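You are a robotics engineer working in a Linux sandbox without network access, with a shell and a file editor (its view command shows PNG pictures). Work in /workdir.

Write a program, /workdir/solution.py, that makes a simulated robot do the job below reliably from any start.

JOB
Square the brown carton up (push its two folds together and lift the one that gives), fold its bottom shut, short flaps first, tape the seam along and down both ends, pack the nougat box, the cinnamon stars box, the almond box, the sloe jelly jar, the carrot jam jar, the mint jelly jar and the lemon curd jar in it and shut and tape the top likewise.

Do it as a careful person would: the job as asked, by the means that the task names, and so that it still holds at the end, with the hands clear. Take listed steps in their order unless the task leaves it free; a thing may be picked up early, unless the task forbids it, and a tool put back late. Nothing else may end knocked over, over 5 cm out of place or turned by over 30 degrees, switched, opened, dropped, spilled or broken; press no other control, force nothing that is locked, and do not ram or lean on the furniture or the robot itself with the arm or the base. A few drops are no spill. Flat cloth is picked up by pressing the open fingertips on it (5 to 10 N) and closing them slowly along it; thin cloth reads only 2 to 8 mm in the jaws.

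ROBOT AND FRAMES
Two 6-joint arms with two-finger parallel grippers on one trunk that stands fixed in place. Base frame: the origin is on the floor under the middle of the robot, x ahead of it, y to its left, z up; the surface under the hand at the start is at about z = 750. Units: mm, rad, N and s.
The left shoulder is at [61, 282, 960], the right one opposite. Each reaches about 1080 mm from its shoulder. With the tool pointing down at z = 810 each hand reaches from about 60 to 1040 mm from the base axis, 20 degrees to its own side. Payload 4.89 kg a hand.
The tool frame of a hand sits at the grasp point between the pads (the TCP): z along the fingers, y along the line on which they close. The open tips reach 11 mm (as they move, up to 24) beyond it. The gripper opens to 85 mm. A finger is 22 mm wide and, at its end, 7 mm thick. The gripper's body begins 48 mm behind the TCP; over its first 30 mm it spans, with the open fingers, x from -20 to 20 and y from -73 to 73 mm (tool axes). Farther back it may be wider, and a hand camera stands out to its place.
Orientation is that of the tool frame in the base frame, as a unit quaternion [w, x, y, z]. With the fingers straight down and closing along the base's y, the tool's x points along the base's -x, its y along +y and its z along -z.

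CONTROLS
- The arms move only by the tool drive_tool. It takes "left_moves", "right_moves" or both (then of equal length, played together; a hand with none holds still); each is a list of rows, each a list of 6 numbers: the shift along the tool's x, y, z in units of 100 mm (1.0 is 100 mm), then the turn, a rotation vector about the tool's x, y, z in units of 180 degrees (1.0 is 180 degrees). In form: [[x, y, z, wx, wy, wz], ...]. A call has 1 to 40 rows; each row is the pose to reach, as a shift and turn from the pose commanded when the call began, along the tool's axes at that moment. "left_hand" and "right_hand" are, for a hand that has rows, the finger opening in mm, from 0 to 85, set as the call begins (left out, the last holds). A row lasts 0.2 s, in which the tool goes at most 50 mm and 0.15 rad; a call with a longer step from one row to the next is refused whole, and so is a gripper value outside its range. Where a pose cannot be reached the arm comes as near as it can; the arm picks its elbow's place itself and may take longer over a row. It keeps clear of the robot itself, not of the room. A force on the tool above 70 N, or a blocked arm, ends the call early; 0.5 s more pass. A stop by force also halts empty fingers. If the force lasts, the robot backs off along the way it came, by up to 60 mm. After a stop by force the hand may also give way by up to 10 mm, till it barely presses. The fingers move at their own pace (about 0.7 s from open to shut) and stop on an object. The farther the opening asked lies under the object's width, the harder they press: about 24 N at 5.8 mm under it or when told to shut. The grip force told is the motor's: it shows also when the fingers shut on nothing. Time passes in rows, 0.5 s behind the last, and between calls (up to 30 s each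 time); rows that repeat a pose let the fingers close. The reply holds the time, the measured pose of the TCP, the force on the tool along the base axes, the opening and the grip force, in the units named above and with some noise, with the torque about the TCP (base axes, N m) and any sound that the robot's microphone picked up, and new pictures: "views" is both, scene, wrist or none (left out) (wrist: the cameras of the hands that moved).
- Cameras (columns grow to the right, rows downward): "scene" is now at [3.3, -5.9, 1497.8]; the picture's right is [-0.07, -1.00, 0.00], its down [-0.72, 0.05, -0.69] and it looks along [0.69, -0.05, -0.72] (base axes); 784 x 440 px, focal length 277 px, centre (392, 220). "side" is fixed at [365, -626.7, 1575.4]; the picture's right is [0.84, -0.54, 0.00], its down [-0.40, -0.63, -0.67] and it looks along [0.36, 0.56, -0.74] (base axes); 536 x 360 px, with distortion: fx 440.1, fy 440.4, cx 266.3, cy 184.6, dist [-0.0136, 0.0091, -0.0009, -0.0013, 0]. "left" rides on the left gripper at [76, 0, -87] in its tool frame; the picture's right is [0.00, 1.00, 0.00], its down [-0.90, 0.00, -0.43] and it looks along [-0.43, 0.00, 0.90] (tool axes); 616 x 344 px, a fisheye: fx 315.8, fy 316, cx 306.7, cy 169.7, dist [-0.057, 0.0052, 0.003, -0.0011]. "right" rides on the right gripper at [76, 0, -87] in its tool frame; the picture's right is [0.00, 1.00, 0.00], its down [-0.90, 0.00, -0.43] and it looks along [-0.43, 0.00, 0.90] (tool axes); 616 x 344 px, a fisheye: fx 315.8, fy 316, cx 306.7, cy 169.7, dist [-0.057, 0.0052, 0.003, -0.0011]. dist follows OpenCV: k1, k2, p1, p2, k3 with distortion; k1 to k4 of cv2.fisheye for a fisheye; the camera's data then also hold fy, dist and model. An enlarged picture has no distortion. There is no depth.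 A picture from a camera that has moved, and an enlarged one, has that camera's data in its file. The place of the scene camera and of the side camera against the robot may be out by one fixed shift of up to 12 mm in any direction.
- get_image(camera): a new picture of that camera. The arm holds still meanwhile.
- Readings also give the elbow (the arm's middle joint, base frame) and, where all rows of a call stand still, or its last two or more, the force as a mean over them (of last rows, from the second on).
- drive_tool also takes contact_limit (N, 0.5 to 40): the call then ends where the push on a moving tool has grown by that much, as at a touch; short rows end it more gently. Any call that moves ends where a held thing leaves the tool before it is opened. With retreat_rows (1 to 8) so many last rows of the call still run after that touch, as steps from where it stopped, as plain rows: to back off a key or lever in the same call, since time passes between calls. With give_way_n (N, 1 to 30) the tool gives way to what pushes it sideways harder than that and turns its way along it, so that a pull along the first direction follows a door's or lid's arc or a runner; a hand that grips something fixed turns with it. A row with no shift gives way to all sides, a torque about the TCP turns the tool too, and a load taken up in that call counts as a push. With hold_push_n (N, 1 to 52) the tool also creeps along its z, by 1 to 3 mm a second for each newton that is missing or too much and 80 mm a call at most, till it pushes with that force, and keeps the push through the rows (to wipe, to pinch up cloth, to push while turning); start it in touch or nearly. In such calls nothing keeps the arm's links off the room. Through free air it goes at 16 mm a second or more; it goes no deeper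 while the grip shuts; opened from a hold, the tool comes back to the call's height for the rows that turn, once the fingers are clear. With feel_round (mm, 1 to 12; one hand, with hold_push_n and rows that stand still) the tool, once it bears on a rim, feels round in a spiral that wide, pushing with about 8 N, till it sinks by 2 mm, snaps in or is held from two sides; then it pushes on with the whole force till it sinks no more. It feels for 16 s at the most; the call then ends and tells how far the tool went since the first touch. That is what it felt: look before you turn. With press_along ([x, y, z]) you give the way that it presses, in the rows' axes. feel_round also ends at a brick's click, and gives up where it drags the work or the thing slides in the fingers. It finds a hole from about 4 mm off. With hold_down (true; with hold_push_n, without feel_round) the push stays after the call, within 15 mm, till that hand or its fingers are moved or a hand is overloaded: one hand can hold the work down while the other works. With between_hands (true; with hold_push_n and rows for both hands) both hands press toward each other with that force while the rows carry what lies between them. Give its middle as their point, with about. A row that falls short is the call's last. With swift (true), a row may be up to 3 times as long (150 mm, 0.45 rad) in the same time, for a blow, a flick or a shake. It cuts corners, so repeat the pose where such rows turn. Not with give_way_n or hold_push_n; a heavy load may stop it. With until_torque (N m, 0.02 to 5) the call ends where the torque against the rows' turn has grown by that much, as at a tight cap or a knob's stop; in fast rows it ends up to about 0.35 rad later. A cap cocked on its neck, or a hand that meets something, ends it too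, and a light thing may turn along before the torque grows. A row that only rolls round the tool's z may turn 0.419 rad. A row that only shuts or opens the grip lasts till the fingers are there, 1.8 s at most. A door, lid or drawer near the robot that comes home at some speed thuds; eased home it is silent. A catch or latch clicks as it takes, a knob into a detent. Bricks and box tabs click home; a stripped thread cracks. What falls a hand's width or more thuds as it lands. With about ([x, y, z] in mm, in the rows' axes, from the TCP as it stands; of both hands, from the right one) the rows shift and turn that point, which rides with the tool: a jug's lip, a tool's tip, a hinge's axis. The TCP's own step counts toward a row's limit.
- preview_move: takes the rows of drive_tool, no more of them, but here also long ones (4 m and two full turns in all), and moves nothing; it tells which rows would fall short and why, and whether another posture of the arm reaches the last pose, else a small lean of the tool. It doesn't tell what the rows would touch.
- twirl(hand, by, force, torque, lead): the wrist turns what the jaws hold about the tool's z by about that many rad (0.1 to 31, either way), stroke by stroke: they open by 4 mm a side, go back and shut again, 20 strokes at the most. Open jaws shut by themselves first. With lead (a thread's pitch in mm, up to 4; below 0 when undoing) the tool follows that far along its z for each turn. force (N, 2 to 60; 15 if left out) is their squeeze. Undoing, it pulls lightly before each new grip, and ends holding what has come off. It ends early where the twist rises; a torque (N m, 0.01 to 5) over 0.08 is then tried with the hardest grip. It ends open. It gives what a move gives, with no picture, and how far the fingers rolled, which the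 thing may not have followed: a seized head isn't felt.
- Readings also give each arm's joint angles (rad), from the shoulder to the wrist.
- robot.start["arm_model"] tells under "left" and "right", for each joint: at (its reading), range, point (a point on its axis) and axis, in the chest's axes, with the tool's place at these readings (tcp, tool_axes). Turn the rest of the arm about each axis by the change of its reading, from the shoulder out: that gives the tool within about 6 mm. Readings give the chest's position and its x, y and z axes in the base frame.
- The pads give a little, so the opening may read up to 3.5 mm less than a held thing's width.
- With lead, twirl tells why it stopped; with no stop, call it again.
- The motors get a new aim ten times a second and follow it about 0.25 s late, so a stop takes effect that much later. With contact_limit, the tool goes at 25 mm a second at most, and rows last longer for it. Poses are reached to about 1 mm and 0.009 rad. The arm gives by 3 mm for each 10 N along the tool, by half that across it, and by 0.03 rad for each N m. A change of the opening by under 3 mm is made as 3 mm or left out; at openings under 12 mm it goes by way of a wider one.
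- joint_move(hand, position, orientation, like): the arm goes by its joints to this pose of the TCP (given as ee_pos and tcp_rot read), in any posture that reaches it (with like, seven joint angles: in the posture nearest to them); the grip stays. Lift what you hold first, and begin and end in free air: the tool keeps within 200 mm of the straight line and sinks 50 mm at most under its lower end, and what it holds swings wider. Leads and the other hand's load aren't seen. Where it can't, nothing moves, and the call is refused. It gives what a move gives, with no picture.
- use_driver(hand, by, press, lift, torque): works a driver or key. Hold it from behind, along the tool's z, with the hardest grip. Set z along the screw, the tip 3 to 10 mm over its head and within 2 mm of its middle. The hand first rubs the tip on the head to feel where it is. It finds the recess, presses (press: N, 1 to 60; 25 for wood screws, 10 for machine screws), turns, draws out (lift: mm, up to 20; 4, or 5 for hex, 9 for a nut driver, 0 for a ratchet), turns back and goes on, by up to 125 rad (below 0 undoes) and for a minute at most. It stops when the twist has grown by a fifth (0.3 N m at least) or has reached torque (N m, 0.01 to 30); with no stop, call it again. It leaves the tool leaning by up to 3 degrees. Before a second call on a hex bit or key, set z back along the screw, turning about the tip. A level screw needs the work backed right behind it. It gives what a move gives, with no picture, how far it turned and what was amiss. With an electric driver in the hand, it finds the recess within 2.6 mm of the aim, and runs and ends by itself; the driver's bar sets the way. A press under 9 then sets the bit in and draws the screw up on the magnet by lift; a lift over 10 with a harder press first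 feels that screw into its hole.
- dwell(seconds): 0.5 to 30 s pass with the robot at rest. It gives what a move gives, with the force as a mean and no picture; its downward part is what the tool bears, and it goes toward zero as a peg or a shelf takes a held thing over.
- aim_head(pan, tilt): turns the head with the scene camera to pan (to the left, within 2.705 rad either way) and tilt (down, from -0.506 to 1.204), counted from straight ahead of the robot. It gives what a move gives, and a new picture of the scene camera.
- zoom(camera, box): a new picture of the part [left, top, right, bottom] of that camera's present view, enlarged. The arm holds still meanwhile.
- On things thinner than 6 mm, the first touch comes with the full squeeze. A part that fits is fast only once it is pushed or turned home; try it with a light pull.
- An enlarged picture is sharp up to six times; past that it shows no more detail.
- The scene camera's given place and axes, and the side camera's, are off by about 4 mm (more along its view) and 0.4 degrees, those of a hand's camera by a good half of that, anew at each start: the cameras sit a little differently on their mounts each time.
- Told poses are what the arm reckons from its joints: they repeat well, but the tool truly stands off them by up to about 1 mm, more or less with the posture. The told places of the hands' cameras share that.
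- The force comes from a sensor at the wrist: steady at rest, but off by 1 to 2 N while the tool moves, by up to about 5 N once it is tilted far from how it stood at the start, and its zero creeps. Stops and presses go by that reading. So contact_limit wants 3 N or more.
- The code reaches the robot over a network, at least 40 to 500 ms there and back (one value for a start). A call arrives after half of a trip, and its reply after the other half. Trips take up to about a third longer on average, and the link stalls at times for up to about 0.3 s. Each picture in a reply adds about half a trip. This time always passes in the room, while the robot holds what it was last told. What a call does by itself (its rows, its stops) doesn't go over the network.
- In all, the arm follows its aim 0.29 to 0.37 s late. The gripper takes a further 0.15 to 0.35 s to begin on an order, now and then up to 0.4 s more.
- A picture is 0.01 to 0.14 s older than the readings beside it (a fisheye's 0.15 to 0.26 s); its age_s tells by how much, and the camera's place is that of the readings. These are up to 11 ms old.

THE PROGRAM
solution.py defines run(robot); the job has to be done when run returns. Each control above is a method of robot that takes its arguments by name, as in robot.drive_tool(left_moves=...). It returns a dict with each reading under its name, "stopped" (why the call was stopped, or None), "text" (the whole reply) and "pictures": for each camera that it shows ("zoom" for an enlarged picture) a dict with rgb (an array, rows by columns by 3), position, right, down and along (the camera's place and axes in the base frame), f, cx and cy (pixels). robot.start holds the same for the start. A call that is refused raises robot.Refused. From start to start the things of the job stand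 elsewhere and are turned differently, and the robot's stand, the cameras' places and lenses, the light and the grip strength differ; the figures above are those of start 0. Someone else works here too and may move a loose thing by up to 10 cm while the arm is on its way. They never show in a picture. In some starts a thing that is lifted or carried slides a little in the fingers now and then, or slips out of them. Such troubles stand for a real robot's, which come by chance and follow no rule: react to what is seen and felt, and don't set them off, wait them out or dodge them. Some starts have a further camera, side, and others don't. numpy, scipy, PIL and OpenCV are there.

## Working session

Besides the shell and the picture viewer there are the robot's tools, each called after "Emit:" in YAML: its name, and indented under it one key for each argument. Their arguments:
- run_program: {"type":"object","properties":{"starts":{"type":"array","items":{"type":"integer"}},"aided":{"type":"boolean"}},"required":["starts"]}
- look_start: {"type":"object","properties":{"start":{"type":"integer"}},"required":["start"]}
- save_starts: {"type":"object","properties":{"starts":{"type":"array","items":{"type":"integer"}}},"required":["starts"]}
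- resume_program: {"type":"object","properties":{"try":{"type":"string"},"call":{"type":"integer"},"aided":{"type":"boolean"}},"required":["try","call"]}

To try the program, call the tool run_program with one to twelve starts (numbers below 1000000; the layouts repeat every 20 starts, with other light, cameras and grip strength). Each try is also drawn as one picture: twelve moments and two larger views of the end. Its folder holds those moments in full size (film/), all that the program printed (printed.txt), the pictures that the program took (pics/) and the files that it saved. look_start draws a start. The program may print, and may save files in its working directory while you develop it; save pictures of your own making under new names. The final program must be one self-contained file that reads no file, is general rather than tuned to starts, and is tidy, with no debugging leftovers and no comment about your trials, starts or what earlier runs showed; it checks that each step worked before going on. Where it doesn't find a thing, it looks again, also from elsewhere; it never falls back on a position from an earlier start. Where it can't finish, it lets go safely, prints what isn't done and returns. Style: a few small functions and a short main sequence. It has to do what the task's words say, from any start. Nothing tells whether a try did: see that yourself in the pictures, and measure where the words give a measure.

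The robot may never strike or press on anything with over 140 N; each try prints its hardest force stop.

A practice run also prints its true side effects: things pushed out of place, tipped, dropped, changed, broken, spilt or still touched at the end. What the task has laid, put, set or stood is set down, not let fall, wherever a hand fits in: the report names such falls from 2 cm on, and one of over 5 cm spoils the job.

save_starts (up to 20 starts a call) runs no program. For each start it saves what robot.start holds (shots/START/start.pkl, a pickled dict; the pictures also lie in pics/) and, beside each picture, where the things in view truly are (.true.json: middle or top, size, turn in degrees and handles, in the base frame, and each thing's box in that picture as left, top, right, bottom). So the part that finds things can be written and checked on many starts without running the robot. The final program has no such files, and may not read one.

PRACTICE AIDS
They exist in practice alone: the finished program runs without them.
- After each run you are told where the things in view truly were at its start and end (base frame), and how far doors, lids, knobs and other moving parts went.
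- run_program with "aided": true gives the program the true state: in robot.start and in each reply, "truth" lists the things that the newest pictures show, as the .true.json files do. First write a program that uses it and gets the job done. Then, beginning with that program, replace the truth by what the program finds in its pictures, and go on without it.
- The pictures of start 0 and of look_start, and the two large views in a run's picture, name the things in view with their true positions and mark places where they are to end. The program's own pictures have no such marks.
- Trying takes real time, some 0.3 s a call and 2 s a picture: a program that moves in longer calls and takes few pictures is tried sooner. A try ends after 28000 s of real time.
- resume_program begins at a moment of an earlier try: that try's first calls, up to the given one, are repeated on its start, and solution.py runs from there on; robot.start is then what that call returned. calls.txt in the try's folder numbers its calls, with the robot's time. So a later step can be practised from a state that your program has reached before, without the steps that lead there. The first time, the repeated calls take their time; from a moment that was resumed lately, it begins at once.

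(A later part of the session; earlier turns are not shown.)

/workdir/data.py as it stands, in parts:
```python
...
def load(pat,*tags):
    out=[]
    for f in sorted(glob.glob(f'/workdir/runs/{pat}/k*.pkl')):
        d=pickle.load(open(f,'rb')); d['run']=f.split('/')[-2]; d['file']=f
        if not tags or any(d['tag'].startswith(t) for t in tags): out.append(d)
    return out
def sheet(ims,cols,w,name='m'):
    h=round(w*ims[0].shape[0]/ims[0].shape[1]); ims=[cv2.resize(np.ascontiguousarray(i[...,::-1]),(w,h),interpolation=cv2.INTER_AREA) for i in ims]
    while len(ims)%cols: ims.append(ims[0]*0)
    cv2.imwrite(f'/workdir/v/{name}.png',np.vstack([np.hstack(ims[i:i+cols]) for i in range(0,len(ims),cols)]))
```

```bash
cd /workdir; cat n/pack.py data.py n/x7.py; sed -n '/== tape the bottom/,$p' runs/037_start52/log.txt | cut -c1-230 | head -90
```

```text
# ---------------------------------------------------------------- turning over and packing

def turn_over(arms, eyes):
    """Both hands take the carton by its long walls and turn it over, a quarter at a time."""
    def hands(frame, lean, gap):
        return [frame @ turn('y', lean) @ shift(y=SIDE[hand] * (76.5 + gap)) @ turn('x', -35 * SIDE[hand])
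                @ turn('z', -90 * SIDE[hand]) @ DOWN @ tip(45) @ shift(11) for hand in HANDS]

    def move(*steps, **options):
        arms.move(*zip(*(hands(*step) for step in steps)), **options)

    def squeeze(frame):
        free, gap = arms.force('left')[1] - arms.force('right')[1], -2
        for _ in range(4):
            move((frame, -60, gap), (frame, -60, gap), step=5)
            missing = 11 - (arms.force('left')[1] - arms.force('right')[1] - free) / 2
            gap -= 0.22 * missing
            if abs(missing) < 5:
                return gap
        raise Failed('the hands found no hold on the carton')

    over, spot = ('upright', 90, OPEN), work_spot(eyes)
    if not eyes.find_carton(('bottom up', 90, SHUT), over):
        return
    move((eyes.carton @ shift(-30, 0, 260), -20, 90), (eyes.carton @ shift(z=125), -60, 40), grip={'left': 45, 'right': 45})
    for start, below, beside in ((eyes.carton, 111, 109), (spot, 109, 60)):
        at = start @ shift(z=below)
        move((at, -60, 20), (at, -60, 10), (at, -60, 10))
        gap = squeeze(at)
        move((shift(z=10) @ at, -60, gap),
             *((blend(start, spot, a / 90) @ shift(z=below * cos(a) + beside * sin(a) + 14), a - 60, gap)
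               for a in np.linspace(7.5, 90, 12)), (spot @ shift(z=beside + 8), 30, gap))
        move(*((spot @ shift(z=beside + z), 30, gap) for z in (4, 1, 0, 0)))
        move((spot @ shift(z=beside), 30, 6), (spot @ shift(z=beside + 5), 30, 20))
    move((spot @ shift(z=130), 25, 35), (spot @ shift(z=230), 0, 50))
    eyes.carton = spot
    require(eyes.find_carton(over, ('bottom up', 90, SHUT)), 'the carton did not turn over')


def spread_long_flaps(arms, eyes):
    """Bend both long flaps outward, out of the hands' way."""
    if not eyes.find_carton(*eyes.flaps(OPEN, SPREAD)):
        return
    arc = [(74.5 + 52 * sin(a) - 2 * cos(a), 52 * cos(a) + 2 * sin(a) - 2) for a in (0, 15, 30, 45, 58, 70, 80, 80)]
    path = [(100, 125), (58, 105), (56, 75), (58, 52), *arc, (112, 40), (100, 70), (110, 130)]
    arms.move(*([from_side(hand, eyes.top(), *point, 10) @ shift(-11) for point in path] for hand in HANDS),
              grip={'left': 0, 'right': 0})
    arms.park(*HANDS)
    require(eyes.find_carton(*eyes.flaps(SPREAD, OPEN)), 'the long flaps did not stay open')


# Places in the carton: x, y and the ways (yaw, tilt) in which the hand fits in there.
BOX_PLACES = ((0, 46, ((90, -12), (-90, 25))), (0, -46, ((-90, -12), (90, 25))), (0, 0, ((90, 8), (-90, 8))))
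JAR_PLACES = ((65, -29, ((-36, -26),)), (65, 29, ((36, -26),)), (-65, -29, ((36, 26),)), (-65, 29, ((-36, 26),)))


def place_for(eyes, name):
    """Boxes go across the middle. Jars go in the corners, the farthest jars in the far ones."""
    if name in BOXES:
        return BOX_PLACES[BOXES.index(name)]
    left = sorted(JARS[JARS.index(name):], key=lambda jar: -eyes.things[jar][0, 3])
    packed = [eyes.things[jar] for jar in JARS[:JARS.index(name)]]
    free = [place for place in JAR_PLACES if all(apart(eyes.carton @ shift(*place[:2], 72), jar) > 28 for jar in packed)]
    return free[left.index(name)]


def stretch(hand, pose):
    """From the shoulder to the first joint of the wrist."""
    wrist = (pose @ [0, 0, -242, 1])[:3] - [61, 282 * SIDE[hand], 960]
    offset = np.cross(pose[:3, 2], np.cross([0, 0, 1], wrist))
    return norm(wrist - 100 * offset / norm(offset))


def choose_grip(eyes, hand, name, ways):
    """The hand's heading at the thing, and its yaw and tilt in the carton."""
    thing = eyes.things[name]
    others = blocks(eyes, name) + [(eyes.carton @ shift(z=172), (109, 120))]
    headings = range(-150, 151, 15) if name in JARS else [(yaw_of(thing) + a) % 360 - 180 for a in (90, 270)]

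    def merit(heading, yaw, tilt):
        pose = shift(*thing[:3, 3]) @ turn('z', heading) @ turn('y', tilt) @ DOWN
        spare = min(room(pose, 66 if name in JARS else 76, others), 795 - stretch(hand, shift(z=80) @ pose),
                    2 * (165 - abs(heading)))
        return min(spare, 20) - abs(heading - yaw) / 40 - abs(heading) / 60

    return max(((heading, *way) for heading in headings for way in ways), key=lambda grip: merit(*grip))


def lifted(eyes, grasp):
    """Above the flaps, and still within reach."""
    return shift(min(0, eyes.carton[0, 3] + 150 - grasp[0, 3]), 0, 197) @ grasp


def reach_for(arms, eyes, name, width):
    """Bring a hand over a thing till its camera confirms it. The hand, its grasp and its goal in the carton come back."""
    for _ in range(4):
        thing, (x, y, ways) = eyes.things[name], place_for(eyes, name)
        hand, other = HANDS if thing[1, 3] > eyes.carton[1, 3] else HANDS[::-1]
        heading, yaw, tilt = choose_grip(eyes, hand, name, ways)
        hold = shift(z=2 if name in JARS else -5) @ turn('y', tilt) @ DOWN
        grasp = shift(*thing[:3, 3]) @ turn('z', heading) @ hold
        arms.park(other)
        arms.move(**{hand: [*unwound(arms.aim[hand], lifted(eyes, grasp)), grasp @ shift(z=-110), grasp @ shift(z=-55)]},
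                  grip={hand: width + 15})
        if eyes.confirm(name, hand):
            goal = shift(x, y, thing[2, 3] - BOARD + 8) @ turn('z', yaw) @ hold
            return hand, eyes.things[name] @ inv(thing) @ grasp, goal
        arms.move(**{hand: arms.moved(hand, z=max(0, 1020 - arms.aim[hand][2, 3]))})
    raise Failed(f'the {name} does not stay where it was seen')


def lower_in(arms, hand, goal):
    """Lower a thing into its place by feel. Where it catches, lift it and try a little aside."""
    for aside in ((0, 0), (0, 0), (4, 0), (-4, 0), (0, 4), (0, -4)):
        arms.move(**{hand: [shift(*aside, 76) @ goal] * 2})
        arms.move(**{hand: shift(*aside, -2) @ goal}, contact_limit=5)
        if arms.pose(hand)[2, 3] < goal[2, 3] + 20:
            return
        arms.move(**{hand: arms.moved(hand, z=15)})
    raise Failed('there is no room in the carton')


def pack(arms, eyes, name):
    width, squeeze = (50, 50) if name in JARS else (62, 3.5)
    hand, grasp, place = reach_for(arms, eyes, name, width)
    arms.close_in(hand, grasp, 42)
    arms.grip(**{hand: width - squeeze})
    require(arms.reply[hand + '_grasp_force'] > 1 and abs(arms.width(hand) - width + 1) < 4, f'the fingers missed the {name}')
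    eyes.find_carton(eyes.state)
    arms.carrying = {hand}
    goal, over = eyes.carton @ place, eyes.carton @ shift(*-0.3 * place[:2, 3]) @ place
    high = lifted(eyes, grasp)
    arms.move(**{hand: [shift(z=20) @ grasp, shift(z=80) @ grasp, high, *unwound(high, shift(z=190) @ over), shift(z=90) @ goal]})
    lower_in(arms, hand, goal)
    arms.carrying = set()
    arms.grip(**{hand: width + 7})
    arms.move(**{hand: [arms.moved(hand, z=25), shift(z=150) @ over]})
    eyes.things[name] = goal @ inv(grasp) @ eyes.things[name]
import pickle,glob,cv2,numpy as np
def load(pat,*tags):
    out=[]
    for f in sorted(glob.glob(f'/workdir/runs/{pat}/k*.pkl')):
        d=pickle.load(open(f,'rb')); d['run']=f.split('/')[-2]; d['file']=f
        if not tags or any(d['tag'].startswith(t) for t in tags): out.append(d)
    return out
def sheet(ims,cols,w,name='m'):
    h=round(w*ims[0].shape[0]/ims[0].shape[1]); ims=[cv2.resize(np.ascontiguousarray(i[...,::-1]),(w,h),interpolation=cv2.INTER_AREA) for i in ims]
    while len(ims)%cols: ims.append(ims[0]*0)
    cv2.imwrite(f'/workdir/v/{name}.png',np.vstack([np.hstack(ims[i:i+cols]) for i in range(0,len(ims),cols)]))
def pick_test(arms, eyes, name):
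    width = 50 if name in JARS else 62
    hand, grasp, place = reach_for(arms, eyes, name, width)
    arms.move(**{hand: [shift(z=z) @ grasp for z in (55, 25, 10, 0)]})
    arms.grip(**{hand: dict(zip(BOXES + JARS, (60.5, 59.5, 58.5, 47, 45, 0, 0)))[name]})
    require(arms.reply[hand + '_grasp_force'] > 1, f'the fingers missed the {name}')
    arms.carrying = {hand}
    eyes.hand(hand)
    high = lifted(eyes, grasp); goal = eyes.carton @ place
    try:
        arms.move(**{hand: [shift(z=20) @ grasp, shift(z=80) @ grasp, high, *unwound(high, shift(z=185) @ goal), shift(z=90) @ goal]})
        eyes.hand(hand)
        arms.move(**{hand: [shift(z=185) @ goal, *unwound(goal, high), shift(z=80) @ grasp, shift(z=20) @ grasp]})
    finally: eyes.hand(hand); eyes.scene(330)
    arms.move(**{hand: shift(z=-2) @ grasp}, contact_limit=5)
    arms.carrying = set()
    arms.grip(**{hand: width + 12})
    arms.move(**{hand: [shift(z=80) @ grasp, high]})
def gun_test(arms, eyes):
    arms.park(*HANDS); take_gun(arms, eyes); eyes.scene(330)
    g = arms.aim['right']
    arms.move(right=[shift(0, 100, 60) @ g @ turn('z', 60), g]); eyes.scene(330)
    grasp = eyes.things[GUN] @ ROLLER @ GUN_GRASP
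    arms.move(right=[shift(z=z) @ grasp for z in (60, 25, 10, 3, 0)]); arms.carrying = set(); arms.grip(right=44)
    arms.move(right=[grasp @ shift(z=-40), shift(-40, 0, 170) @ grasp]); eyes.scene(330)
STEPS = (*STEPS[:2], ('gun', gun_test), *((f'pick {name}', partial(pick_test, name=name)) for name in (*BOXES, *JARS)), ('park', park))
== tape the bottom #43 t104 w866
  #44 t110 R13 [614.3 -253.7 944.8] F[-0.3 -0.7 0.6] w44.1 g0.1 
   top tape g wrist q62 [644.6 -241.7 815.0] err [-1.3 1.2 y-0.1]
  #47 t114 R7 [506.5 -274.6 841.7] F[-0.6 -4.5 2.5] w44.1 g0.1 
  #48 t118 R3 [556.4 -272.5 792.2] F[-1.7 -3.8 2.4] w44.1 g0.1 
  #49 t120 R3 [556.1 -272.8 792.3] F[-2.6 -4.7 3.9] w21.8 g38.7 
  #50 t124 R18 [418.8 -160.9 1166.7] F[-1.2 -2.1 -5.1] w21.8 g38.9 
   #50 ~ red tape gun [608.0, -254.0, 791.0] -> [465.0, -164.0, 1135.0] yaw -6.0 tilt 90
   gun straight True -6.0 90
   carton True bottom up (45, 88, 50, 88) [557.8 -2.0 -5.3 90.1] err [0.6 -0.3 -0.3 -0.1] q40/30 | rb86 Kb49 lb87 fb44
  #54 t133 L20 [486.3 4.1 955.0] F[-0.2 0.5 11.0] w56.6 g1.6 
  #55 t134 L2 [486.2 3.7 954.5] F[0.6 1.6 16.3] w56.9 g3.0 
  #56 t138 R12 [742.6 -20.2 1074.2] F[-1.6 1.1 -6.3] w21.8 g39.2 
   #56 ~ red tape gun [465.0, -164.0, 1135.0] -> [754.0, -20.0, 1017.0] yaw 179.0 tilt 90
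  #57 t139 R4 [722.8 -19.0 1075.3] F[5.6 1.0 -6.3] w21.8 g39.1 
   #57 ~ red tape gun [754.0, -20.0, 1017.0] -> [737.0, -19.0, 1019.0] yaw 179.0 tilt 90
  #58 t141 R4 [723.1 -18.8 1117.4] F[3.6 1.0 -6.6] w21.8 g38.7 ['heard: rip']
   #58 ~ red tape gun [737.0, -19.0, 1019.0] -> [737.0, -19.0, 1061.0] yaw -178.0 tilt 90
  #59 t143 R7 [595.4 -6.4 1136.8] F[-1.0 -0.6 -5.2] w21.8 g38.8 
   #59 ~ red tape gun [737.0, -19.0, 1061.0] -> [637.0, -9.0, 1095.0] yaw -6.0 tilt 90
  #60 t144 R3 [595.5 -7.1 1130.0] F[1.5 -1.8 1.2] w21.8 g38.4 ['heard: rip']
   #60 ~ red tape gun [637.0, -9.0, 1095.0] -> [638.0, -10.0, 1090.0] yaw -6.0 tilt 90
  #61 t146 R5 [524.2 -0.6 1131.8] F[0.2 -1.4 6.5] w21.8 g39.0 ['heard: rip']
   #61 ~ red tape gun [638.0, -10.0, 1090.0] -> [568.0, -3.0, 1092.0] yaw -5.0 tilt 90
  #62 t148 L13 [471.2 38.8 985.0] F[1.1 0.7 -1.0] w0.0 g31.3 ['stopped in row 3 (left hand): the held thing left the tool; the commanded pose is now the measured one']
  #63 t151 L11 [635.7 78.5 989.1] F[3.3 1.5 -0.9] w0.0 g31.5 
  #64 t154 L8 [640.6 23.1 957.7] F[0.6 1.8 8.7] w0.0 g29.1 
  #65 t155 L2 [640.3 23.2 957.3] F[-0.2 2.1 20.7] w0.0 g29.0 
  #66 t159 R16 [293.2 21.2 1061.7] F[-5.0 -2.3 -2.6] w21.8 g38.9 ['heard: rip, rip, rip']
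   #66 ~ red tape gun [568.0, -3.0, 1092.0] -> [350.0, 18.0, 1044.0] yaw -5.0 tilt 91
  #67 t160 R3 [303.0 20.7 1062.0] F[-14.4 -0.5 -1.8] w22.2 g38.9 ['heard: rip']
   #67 ~ red tape gun [350.0, 18.0, 1044.0] -> [359.0, 17.0, 1041.0] yaw -5.0 tilt 91
  #68 t162 R2 [301.6 20.9 1061.8] F[-10.7 -0.9 -4.3] w22.2 g38.7 
  #69 t164 R10 [348.8 17.0 1055.9] F[-13.6 -0.1 -3.0] w22.6 g39.1 ['heard: rip, snap']
   #69 ~ red tape gun [359.0, 17.0, 1041.0] -> [396.0, 14.0, 1019.0] yaw -5.0 tilt 91
  #70 t166 R2 [322.5 18.8 1064.8] F[-1.3 -1.4 -4.1] w21.8 g39.0 
   #70 ~ red tape gun [396.0, 14.0, 1019.0] -> [372.0, 15.0, 1032.0] yaw -6.0 tilt 90
  #71 t168 L8 [579.6 213.4 1096.8] F[3.2 1.4 -1.5] w0.0 g32.0 R8 [331.3 -100.9 1109.6] F[-1.7 -1.7 -4.4] w21.8 g38.7 
   #71 ~ red tape gun [372.0, 15.0, 1032.0] -> [381.0, -104.0, 1076.0] yaw -6.0 tilt 90
  #72 t174 R25 [566.5 -272.7 797.3] F[-1.8 -4.3 -1.8] w21.8 g39.0 
   #72 ~ red tape gun [381.0, -104.0, 1076.0] -> [623.0, -253.0, 798.0] yaw 2.0 tilt 2
  #73 t176 R3 [567.3 -272.0 797.6] F[-1.0 -4.5 2.4] w44.5 g0.1 
   #73 ~ red tape gun [623.0, -253.0, 798.0] -> [624.0, -252.0, 791.0] yaw 3.0 tilt 0
  #74 t178 R4 [520.9 -273.1 966.5] F[-1.4 -4.6 1.6] w44.5 g0.1 
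   carton True bottom up (90, 90, 90, 90) [557.5 -3.8 -4.5 89.9] err [-0.8 -0.1 -0.5 0.0] q31/33 | rb90 Kb90 lb90 fb90
   taped True 0.82 0.81 0.76 0.76 0.73 0.73 0.74 0.72 0.71 0.73 0.72 0.72 0.72 0.71 0.72 0.68 0.63
  #77 t184 L12 [678.3 7.8 1024.2] F[0.4 -0.2 -0.8] w0.0 g31.9 
  #80 t189 L13 [540.1 360.0 1129.0] F[0.8 -0.4 -0.4] w0.0 g31.3 
   taped False 0.15 0.14
Trouble: the tape does not go down the far end
  #81 t191 L3 [540.1 359.2 1129.0] F[0.9 0.1 -0.6] w10.1 g0.1 R3 [521.0 -272.4 966.5] F[-1.2 -4.1 2.4] w54.2 g0.1 
  #82 t192 L1 [539.7 359.2 1158.2] F[0.3 0.4 -0.3] w10.1 g0.0 R1 [499.5 -273.4 986.8] F[-0.2 -3.9 2.2] w54.2 g0.1 
  #83 t195 L10 [540.3 359.3 1128.9] F[-0.2 0.4 0.2] w10.1 g0.1 R10 [540.6 -320.6 1134.9] F[0.5 -0.3 -0.4] w54.2 g0.1 
  #84 t198 R9 [621.3 -253.6 952.9] F[-0.2 -0.9 -0.4] w44.5 g0.1 
   top tape g wrist q62 [660.3 -240.8 815.0] err [-1.6 0.1 y-0.8]
  #87 t202 R7 [525.6 -272.0 838.1] F[-1.4 -4.3 2.7] w44.5 g0.1 
  #88 t205 R3 [576.9 -269.8 790.5] F[-1.8 -3.8 2.4] w44.5 g0.1 
Trouble: the fingers met something on their way
  #89 t207 L3 [540.2 359.3 1129.0] F[0.2 -0.2 -0.3] w19.9 g0.0 R3 [576.8 -269.9 790.5] F[-1.5 -4.0 2.8] w54.2 g0.0 
  #90 t208 L1 [540.1 359.2 1157.9] F[0.5 0.1 -0.7] w19.9 g0.1 R1 [554.4 -270.8 810.5] F[-0.2 -4.4 2.3] w54.2 g0.2 
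  #91 t212 L14 [540.2 359.4 1128.4] F[0.4 0.4 -0.9] w19.9 g0.0 R14 [534.3 -319.8 1127.2] F[-0.2 -0.1 -0.7] w54.2 g0.1 
  #92 t214 R9 [630.7 -251.5 944.9] F[-0.3 -0.7 -0.3] w44.5 g0.0 
   top tape g wrist q63 [660.2 -240.6 815.0] err [-1.7 0.3 y-0.7]
  #95 t218 R7 [525.0 -272.7 838.7] F[-1.2 -3.7 2.9] w44.5 g0.0 
  #96 t222 R3 [576.3 -270.4 790.8] F[-1.0 -3.9 2.2] w44.5 g0.1 
Trouble: the fingers met something on their way
  #97 t224 L3 [540.1 359.2 1128.3] F[0.7 -0.1 -0.4] w30.0 g0.2 R3 [576.2 -270.8 789.9] F[-1.0 -4.5 2.6] w54.2 g0.0 
  #98 t225 L1 [539.8 358.9 1158.4] F[0.7 -0.4 0.4] w30.0 g0.1 R1 [554.7 -271.2 810.3] F[0.0 -4.2 2.3] w54.2 g0.0 
  #99 t228 L14 [540.0 359.0 1128.5] F[0.5 0.3 -0.1] w30.0 g0.1 R14 [534.3 -320.1 1127.3] F[-0.2 -0.9 -0.8] w54.2 g0.0 
Not done: tape the bottom; turn the carton over; open the top; pack the nougat box; pack the cinnamon stars box; pack the almond box; pack the sloe jelly jar; pack the carrot jam jar; pack the mint jelly jar; pack the lemon curd j
END w1742
```

```bash
cd /workdir; for d in runs/037_start*; do echo "== $d"; grep -n -E "held thing left|red tape gun.*tilt [0-9]$|taped|Trouble|snap" $d/log.txt | cut -c1-190 | head -16; done
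```

```text
== runs/037_start40
87:  #64 t143 L13 [519.2 88.5 985.5] F[1.9 -1.0 -0.7] w0.0 g31.7 ['stopped in row 3 (left hand): the held thing left the tool; the commanded pose is now the measured one']
101:  #73 t162 L8 [627.9 257.9 1099.5] F[-0.8 0.1 0.5] w0.0 g31.5 R8 [378.7 -57.4 1109.8] F[1.1 -0.7 -1.3] w22.1 g43.5 ['heard: snap']
104:   #74 ~ red tape gun [426.0, -62.0, 1080.0] -> [677.0, -204.0, 807.0] yaw 3.0 tilt 6
106:   #75 ~ red tape gun [677.0, -204.0, 807.0] -> [679.0, -206.0, 791.0] yaw 1.0 tilt 0
109:   taped False 0.81 0.78 0.77 0.77 0.76 0.71 0.74 0.72 0.73 0.74 0.74 0.73 0.73 0.72 0.74 0.01 0.02
110:Trouble: the tape does not lie all along the seam and down the near end
121:Trouble: the fingers met something on their way
129:Trouble: the fingers met something on their way
== runs/037_start42
86:  #64 t146 L13 [443.9 131.5 985.3] F[-0.7 -1.1 0.7] w0.0 g25.9 ['stopped in row 3 (left hand): the held thing left the tool; the commanded pose is now the measured one']
90:  #68 t156 R16 [263.3 116.3 1067.4] F[2.4 -2.2 -1.5] w22.1 g31.7 ['heard: snap, rip']
94:  #70 t160 R10 [321.0 110.2 1056.2] F[-5.9 -1.4 -1.8] w22.1 g32.0 ['heard: rip, snap']
101:   #73 ~ red tape gun [351.0, -10.0, 1079.0] -> [563.0, -154.0, 795.0] yaw 3.0 tilt 0
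103:   #74 ~ red tape gun [563.0, -154.0, 795.0] -> [563.0, -155.0, 791.0] yaw 3.0 tilt 0
106:   taped False 0.86 0.84 0.84 0.84 0.82 -0.02 -0.01 -0.03 -0.02 0.77 0.75 0.75 0.74 0.75 0.75 0.72 0.70
107:Trouble: the tape does not lie all along the seam and down the near end
134:  #99 t219 L13 [444.2 130.9 985.0] F[-0.5 -1.0 0.7] w0.0 g25.5 ['stopped in row 3 (left hand): the held thing left the tool; the commanded pose is now the measured one']
142:  #105 t233 R10 [321.0 108.2 1054.7] F[-4.9 -1.0 -1.8] w22.4 g31.7 ['heard: rip, snap']
149:   #108 ~ red tape gun [349.0, -13.0, 1079.0] -> [571.0, -156.0, 797.0] yaw 3.0 tilt 1
151:   #109 ~ red tape gun [571.0, -156.0, 797.0] -> [571.0, -156.0, 791.0] yaw 4.0 tilt 0
154:   taped True 0.85 0.84 0.84 0.84 0.81 0.79 0.78 0.79 0.78 0.77 0.77 0.77 0.76 0.75 0.74 0.72 0.71
157:   taped False 0.08 0.09
158:Trouble: the tape does not go down the far end
166:Trouble: the fingers met something on their way
== runs/037_start45
43:Trouble: a pose was out of reach
48:Trouble: the carton was not found
53:Trouble: the carton was not found
== runs/037_start52
85:  #62 t148 L13 [471.2 38.8 985.0] F[1.1 0.7 -1.0] w0.0 g31.3 ['stopped in row 3 (left hand): the held thing left the tool; the commanded pose is now the measured one']
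94:  #69 t164 R10 [348.8 17.0 1055.9] F[-13.6 -0.1 -3.0] w22.6 g39.1 ['heard: rip, snap']
101:   #72 ~ red tape gun [381.0, -104.0, 1076.0] -> [623.0, -253.0, 798.0] yaw 2.0 tilt 2
103:   #73 ~ red tape gun [623.0, -253.0, 798.0] -> [624.0, -252.0, 791.0] yaw 3.0 tilt 0
106:   taped True 0.82 0.81 0.76 0.76 0.73 0.73 0.74 0.72 0.71 0.73 0.72 0.72 0.72 0.71 0.72 0.68 0.63
109:   taped False 0.15 0.14
110:Trouble: the tape does not go down the far end
118:Trouble: the fingers met something on their way
126:Trouble: the fingers met something on their way
== runs/037_start53
86:  #64 t150 L13 [515.6 85.4 985.6] F[-1.5 0.6 -0.6] w0.0 g28.2 ['stopped in row 3 (left hand): the held thing left the tool; the commanded pose is now the measured one']
94:  #70 t165 R10 [393.9 57.6 1056.2] F[-8.0 1.3 -4.2] w22.4 g34.7 ['heard: rip, snap']
101:   #73 ~ red tape gun [422.0, -64.0, 1079.0] -> [671.0, -204.0, 792.0] yaw 3.0 tilt 1
105:   taped True 0.82 0.78 0.79 0.76 0.75 0.74 0.72 0.72 0.70 0.70 0.69 0.70 0.71 0.72 0.73 0.66 0.64
108:   taped False 0.16 0.14
109:Trouble: the tape does not go down the far end
139:  #105 t237 L13 [514.4 81.0 984.6] F[-1.2 0.7 -0.1] w0.0 g25.4 ['stopped in row 3 (left hand): the held thing left the tool; the commanded pose is now the measured one']
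147:  #111 t252 R10 [391.4 57.2 1053.8] F[-6.9 2.8 -3.6] w22.0 g34.8 ['heard: rip, snap']
154:   #114 ~ red tape gun [417.0, -64.0, 1081.0] -> [682.0, -206.0, 801.0] yaw 3.0 tilt 2
156:   #115 ~ red tape gun [682.0, -206.0, 801.0] -> [682.0, -207.0, 791.0] yaw 3.0 tilt 0
159:   taped True 0.81 0.79 0.77 0.77 0.75 0.74 0.73 0.72 0.72 0.70 0.70 0.71 0.72 0.73 0.73 0.68 0.63
162:   taped False 0.14 0.14
163:Trouble: the tape does not go down the far end
171:Trouble: the fingers met something on their way
== runs/037_start56
85:  #62 t140 L13 [442.8 183.2 984.9] F[-1.5 0.2 0.8] w0.0 g22.4 ['stopped in row 3 (left hand): the held thing left the tool; the commanded pose is now the measured one']
94:  #69 t155 R10 [322.1 160.6 1057.1] F[-9.5 0.3 -2.2] w22.4 g30.6 ['heard: rip, snap']
101:   #72 ~ red tape gun [351.0, 38.0, 1082.0] -> [562.0, -106.0, 795.0] yaw 3.0 tilt 1
103:   #73 ~ red tape gun [562.0, -106.0, 795.0] -> [562.0, -105.0, 791.0] yaw 3.0 tilt 0
106:   taped True 0.78 0.75 0.76 0.73 0.74 0.69 0.72 0.71 0.72 0.69 0.69 0.67 0.68 0.67 0.70 0.64 0.63
109:   taped False 0.17 0.14
110:Trouble: the tape does not go down the far end
138:  #103 t224 L13 [442.6 182.1 984.6] F[-1.5 -0.3 0.5] w0.0 g24.5 ['stopped in row 3 (left hand): the held thing left the tool; the commanded pose is now the measured one']
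146:  #109 t238 R10 [321.6 159.5 1056.8] F[-9.4 -0.7 -2.5] w22.4 g30.2 ['heard: rip, snap']
153:   #112 ~ red tape gun [348.0, 38.0, 1082.0] -> [570.0, -106.0, 798.0] yaw 3.0 tilt 2
155:   #113 ~ red tape gun [570.0, -106.0, 798.0] -> [571.0, -107.0, 791.0] yaw 3.0 tilt 0
158:   taped True 0.78 0.75 0.72 0.75 0.73 0.68 0.71 0.73 0.69 0.69 0.70 0.67 0.68 0.67 0.69 0.66 0.61
161:   taped False 0.17 0.17
162:Trouble: the tape does not go down the far end
170:Trouble: the fingers met something on their way
== runs/037_start57
88:  #64 t148 L13 [466.4 40.2 985.3] F[1.1 1.3 0.6] w0.0 g19.5 ['stopped in row 3 (left hand): the held thing left the tool; the commanded pose is now the measured one']
96:  #70 t163 R10 [344.6 11.1 1055.5] F[-7.6 -0.8 -2.5] w22.8 g26.7 ['heard: rip, snap']
103:   #73 ~ red tape gun [373.0, -109.0, 1079.0] -> [604.0, -313.0, 794.0] yaw 2.0 tilt 1
105:   #74 ~ red tape gun [604.0, -313.0, 794.0] -> [604.0, -313.0, 791.0] yaw 3.0 tilt 0
108:   taped True 0.85 0.79 0.79 0.79 0.78 0.72 0.73 0.73 0.71 0.72 0.72 0.75 0.75 0.72 0.74 0.75 0.70
111:   taped False 0.13 0.11
112:Trouble: the tape does not go down the far end
141:  #104 t231 L13 [465.5 36.8 984.7] F[1.0 1.5 -0.1] w0.0 g19.7 ['stopped in row 3 (left hand): the held thing left the tool; the commanded pose is now the measured one']
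149:  #110 t246 R10 [342.8 11.6 1053.5] F[-6.8 -0.8 -4.3] w23.1 g26.4 ['heard: rip, snap']
156:   #113 ~ red tape gun [369.0, -110.0, 1079.0] -> [614.0, -317.0, 799.0] yaw 3.0 tilt 2
158:   #114 ~ red tape gun [614.0, -317.0, 799.0] -> [615.0, -318.0, 791.0] yaw 3.0 tilt 0
161:   taped True 0.86 0.81 0.76 0.78 0.80 0.74 0.73 0.74 0.75 0.77 0.75 0.71 0.73 0.71 0.74 0.73 0.72
164:   taped False 0.12 0.08
165:Trouble: the tape does not go down the far end
173:Trouble: the fingers met something on their way
== runs/037_start58
85:  #62 t144 L13 [448.0 98.6 985.8] F[0.8 2.8 -0.4] w0.0 g36.5 ['stopped in row 3 (left hand): the held thing left the tool; the commanded pose is now the measured one']
94:  #69 t159 R10 [324.1 70.5 1056.8] F[-8.5 -1.0 -2.5] w22.0 g44.8 ['heard: rip, snap']
101:   #72 ~ red tape gun [352.0, -50.0, 1081.0] -> [559.0, -190.0, 795.0] yaw 3.0 tilt 1
103:   #73 ~ red tape gun [559.0, -190.0, 795.0] -> [559.0, -190.0, 791.0] yaw 3.0 tilt 0
106:   taped True 0.80 0.78 0.78 0.77 0.74 0.72 0.75 0.71 0.74 0.72 0.69 0.71 0.70 0.71 0.72 0.63 0.61
109:   taped False 0.16 0.14
110:Trouble: the tape does not go down the far end
139:  #104 t230 L13 [447.1 93.1 984.1] F[0.9 2.4 -1.3] w0.0 g31.7 ['stopped in row 3 (left hand): the held thing left the tool; the commanded pose is now the measured one']
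147:  #110 t245 R10 [323.3 69.6 1054.6] F[-6.6 -1.6 -3.3] w22.0 g44.5 ['heard: rip, snap']
154:   #113 ~ red tape gun [349.0, -50.0, 1081.0] -> [568.0, -189.0, 797.0] yaw 3.0 tilt 2
156:   #114 ~ red tape gun [568.0, -189.0, 797.0] -> [570.0, -190.0, 791.0] yaw 4.0 tilt 0
159:   taped True 0.80 0.77 0.78 0.78 0.75 0.72 0.75 0.73 0.72 0.71 0.70 0.70 0.71 0.73 0.73 0.66 0.63
162:   taped False 0.14 0.13
163:Trouble: the tape does not go down the far end
171:Trouble: the fingers met something on their way
== runs/037_start63
86:  #64 t150 L13 [448.3 92.1 985.9] F[2.2 -3.8 0.5] w0.0 g23.9 ['stopped in row 3 (left hand): the held thing left the tool; the commanded pose is now the measured one']
95:  #71 t166 R10 [324.7 68.4 1055.9] F[-11.8 -0.8 -2.8] w23.6 g30.0 ['heard: rip, snap']
102:   #74 ~ red tape gun [354.0, -54.0, 1077.0] -> [571.0, -203.0, 798.0] yaw 3.0 tilt 2
104:   #75 ~ red tape gun [571.0, -203.0, 798.0] -> [571.0, -204.0, 791.0] yaw 3.0 tilt 0
107:   taped True 0.79 0.78 0.77 0.74 0.73 0.71 0.73 0.72 0.71 0.71 0.72 0.67 0.70 0.70 0.67 0.64 0.63
110:   taped False 0.15 0.12
111:Trouble: the tape does not go down the far end
119:Trouble: the fingers met something on their way
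127:Trouble: the fingers met something on their way
== runs/037_start71
87:  #64 t146 L13 [464.2 46.1 984.3] F[0.7 -1.5 -1.1] w0.0 g28.6 ['heard: rip', 'stopped in row 3 (left hand): the held thing left the tool; the commanded pose is now the measured one']
96:  #71 t161 R10 [340.0 18.5 1055.1] F[-8.9 -0.1 -2.2] w22.4 g35.0 ['heard: rip, snap']
103:   #74 ~ red tape gun [370.0, -103.0, 1079.0] -> [610.0, -317.0, 797.0] yaw 3.0 tilt 1
105:   #75 ~ red tape gun [610.0, -317.0, 797.0] -> [610.0, -318.0, 791.0] yaw 2.0 tilt 0
108:   taped True 0.80 0.80 0.79 0.78 0.76 0.75 0.74 0.73 0.74 0.73 0.73 0.71 0.71 0.72 0.76 0.71 0.71
111:   taped False 0.08 0.08
112:Trouble: the tape does not go down the far end
120:Trouble: the fingers met something on their way
128:Trouble: the fingers met something on their way
== runs/037_start75
87:  #64 t141 L13 [442.8 78.5 984.9] F[-0.6 0.3 1.1] w0.0 g16.8 ['stopped in row 3 (left hand): the held thing left the tool; the commanded pose is now the measured one']
95:  #70 t155 R10 [322.2 57.3 1056.0] F[-9.5 2.6 -5.8] w23.7 g20.7 ['heard: rip, snap']
102:   #73 ~ red tape gun [351.0, -64.0, 1078.0] -> [566.0, -203.0, 795.0] yaw 3.0 tilt 1
104:   #74 ~ red tape gun [566.0, -203.0, 795.0] -> [566.0, -203.0, 791.0] yaw 4.0 tilt 0
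107:   taped True 0.80 0.80 0.77 0.77 0.75 0.75 0.75 0.73 0.74 0.75 0.72 0.70 0.73 0.71 0.73 0.66 0.63
110:   taped False 0.16 0.14
111:Trouble: the tape does not go down the far end
140:  #105 t222 L13 [442.3 79.8 985.0] F[-0.7 0.6 1.7] w0.0 g16.5 ['stopped in row 3 (left hand): the held thing left the tool; the commanded pose is now the measured one']
149:  #112 t237 R10 [323.0 55.9 1053.3] F[-7.3 2.3 -7.6] w23.7 g20.7 ['heard: rip, snap']
156:   #115 ~ red tape gun [348.0, -64.0, 1080.0] -> [580.0, -203.0, 794.0] yaw 3.0 tilt 1
158:   #116 ~ red tape gun [580.0, -203.0, 794.0] -> [579.0, -203.0, 791.0] yaw 4.0 tilt 0
161:   taped True 0.80 0.78 0.80 0.77 0.76 0.73 0.74 0.73 0.71 0.73 0.72 0.72 0.72 0.72 0.73 0.65 0.63
164:   taped False 0.13 0.12
165:Trouble: the tape does not go down the far end
173:Trouble: the fingers met something on their way
== runs/037_start79
85:  #62 t153 L13 [443.2 77.5 983.5] F[-1.1 0.2 -1.0] w0.0 g23.5 ['heard: rip', 'stopped in row 3 (left hand): the held thing left the tool; the commanded pose is now the measured one']
94:  #69 t169 R10 [321.2 54.0 1055.2] F[-7.3 -1.1 -6.1] w22.8 g29.2 ['heard: rip, snap']
101:   #72 ~ red tape gun [350.0, -67.0, 1078.0] -> [567.0, -205.0, 797.0] yaw 3.0 tilt 1
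103:   #73 ~ red tape gun [567.0, -205.0, 797.0] -> [568.0, -205.0, 791.0] yaw 3.0 tilt 0
106:   taped True 0.89 0.86 0.86 0.85 0.80 0.81 0.81 0.78 0.80 0.79 0.79 0.78 0.77 0.78 0.77 0.75 0.74
109:   taped False 0.12 0.10
110:Trouble: the tape does not go down the far end
118:Trouble: the fingers met something on their way
126:Trouble: the fingers met something on their way
```

```bash
cd /workdir; python3 -c "
from data import *
D=[d for d in load('037_*','tape') if d['cam']=='left']
seen={};
for d in D: seen.setdefault(d['run'],d)
D=list(seen.values()); print([(d['run'],d['n']) for d in D])
sheet([d['pic']['rgb'] for d in D[:9]],3,616)
"; grep -h -o "stopped in row[^]]*" runs/03[5-7]*/printed.txt runs/03[5-7]*/calls.txt | sed 's/row [0-9]*/row N/' | sort | uniq -c | sort -rn | head; ls runs/037_start52 | head -20 | tr '\n' ' '; head -c 600 runs/037_start52/calls.txt
```

```text
[('037_start42', 115), ('037_start52', 79), ('037_start53', 80), ('037_start56', 79), ('037_start57', 80), ('037_start58', 79), ('037_start63', 81), ('037_start71', 81), ('037_start75', 80), ('037_start79', 79)]
calls.txt film film.png k002.pkl k003.pkl k006.pkl k008.pkl k011.pkl k013.pkl k015.pkl k016.pkl k017.pkl k019.pkl k024.pkl k025.pkl k034.pkl k035.pkl k038.pkl k043.pkl k046.pkl 1 2.7 s drive_tool
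2 2.9 s zoom
3 4.1 s zoom
4 7.7 s drive_tool
5 8.8 s dwell
6 9.0 s get_image
7 10.6 s dwell
8 10.8 s get_image
9 16.3 s drive_tool
10 17.5 s dwell
11 17.6 s get_image
12 18.9 s dwell
13 19.1 s get_image
14 24.4 s drive_tool
15 24.6 s zoom
16 25.1 s zoom
17 26.1 s zoom
18 30.1 s drive_tool
19 30.2 s zoom
20 34.7 s drive_tool
21 40.5 s drive_tool
22 43.0 s drive_tool
23 44.5 s drive_tool
24 44.7 s zoom
25 46.1 s zoom
26 52.8 s drive_tool
27 54.9 s drive_tool
28 63.7 s drive_tool
29 64.9 s drive_tool
30 66.9 s drive_tool
31 72.7 s drive_tool
32 74.8 s drive_tool
33 76.4 s drive
```

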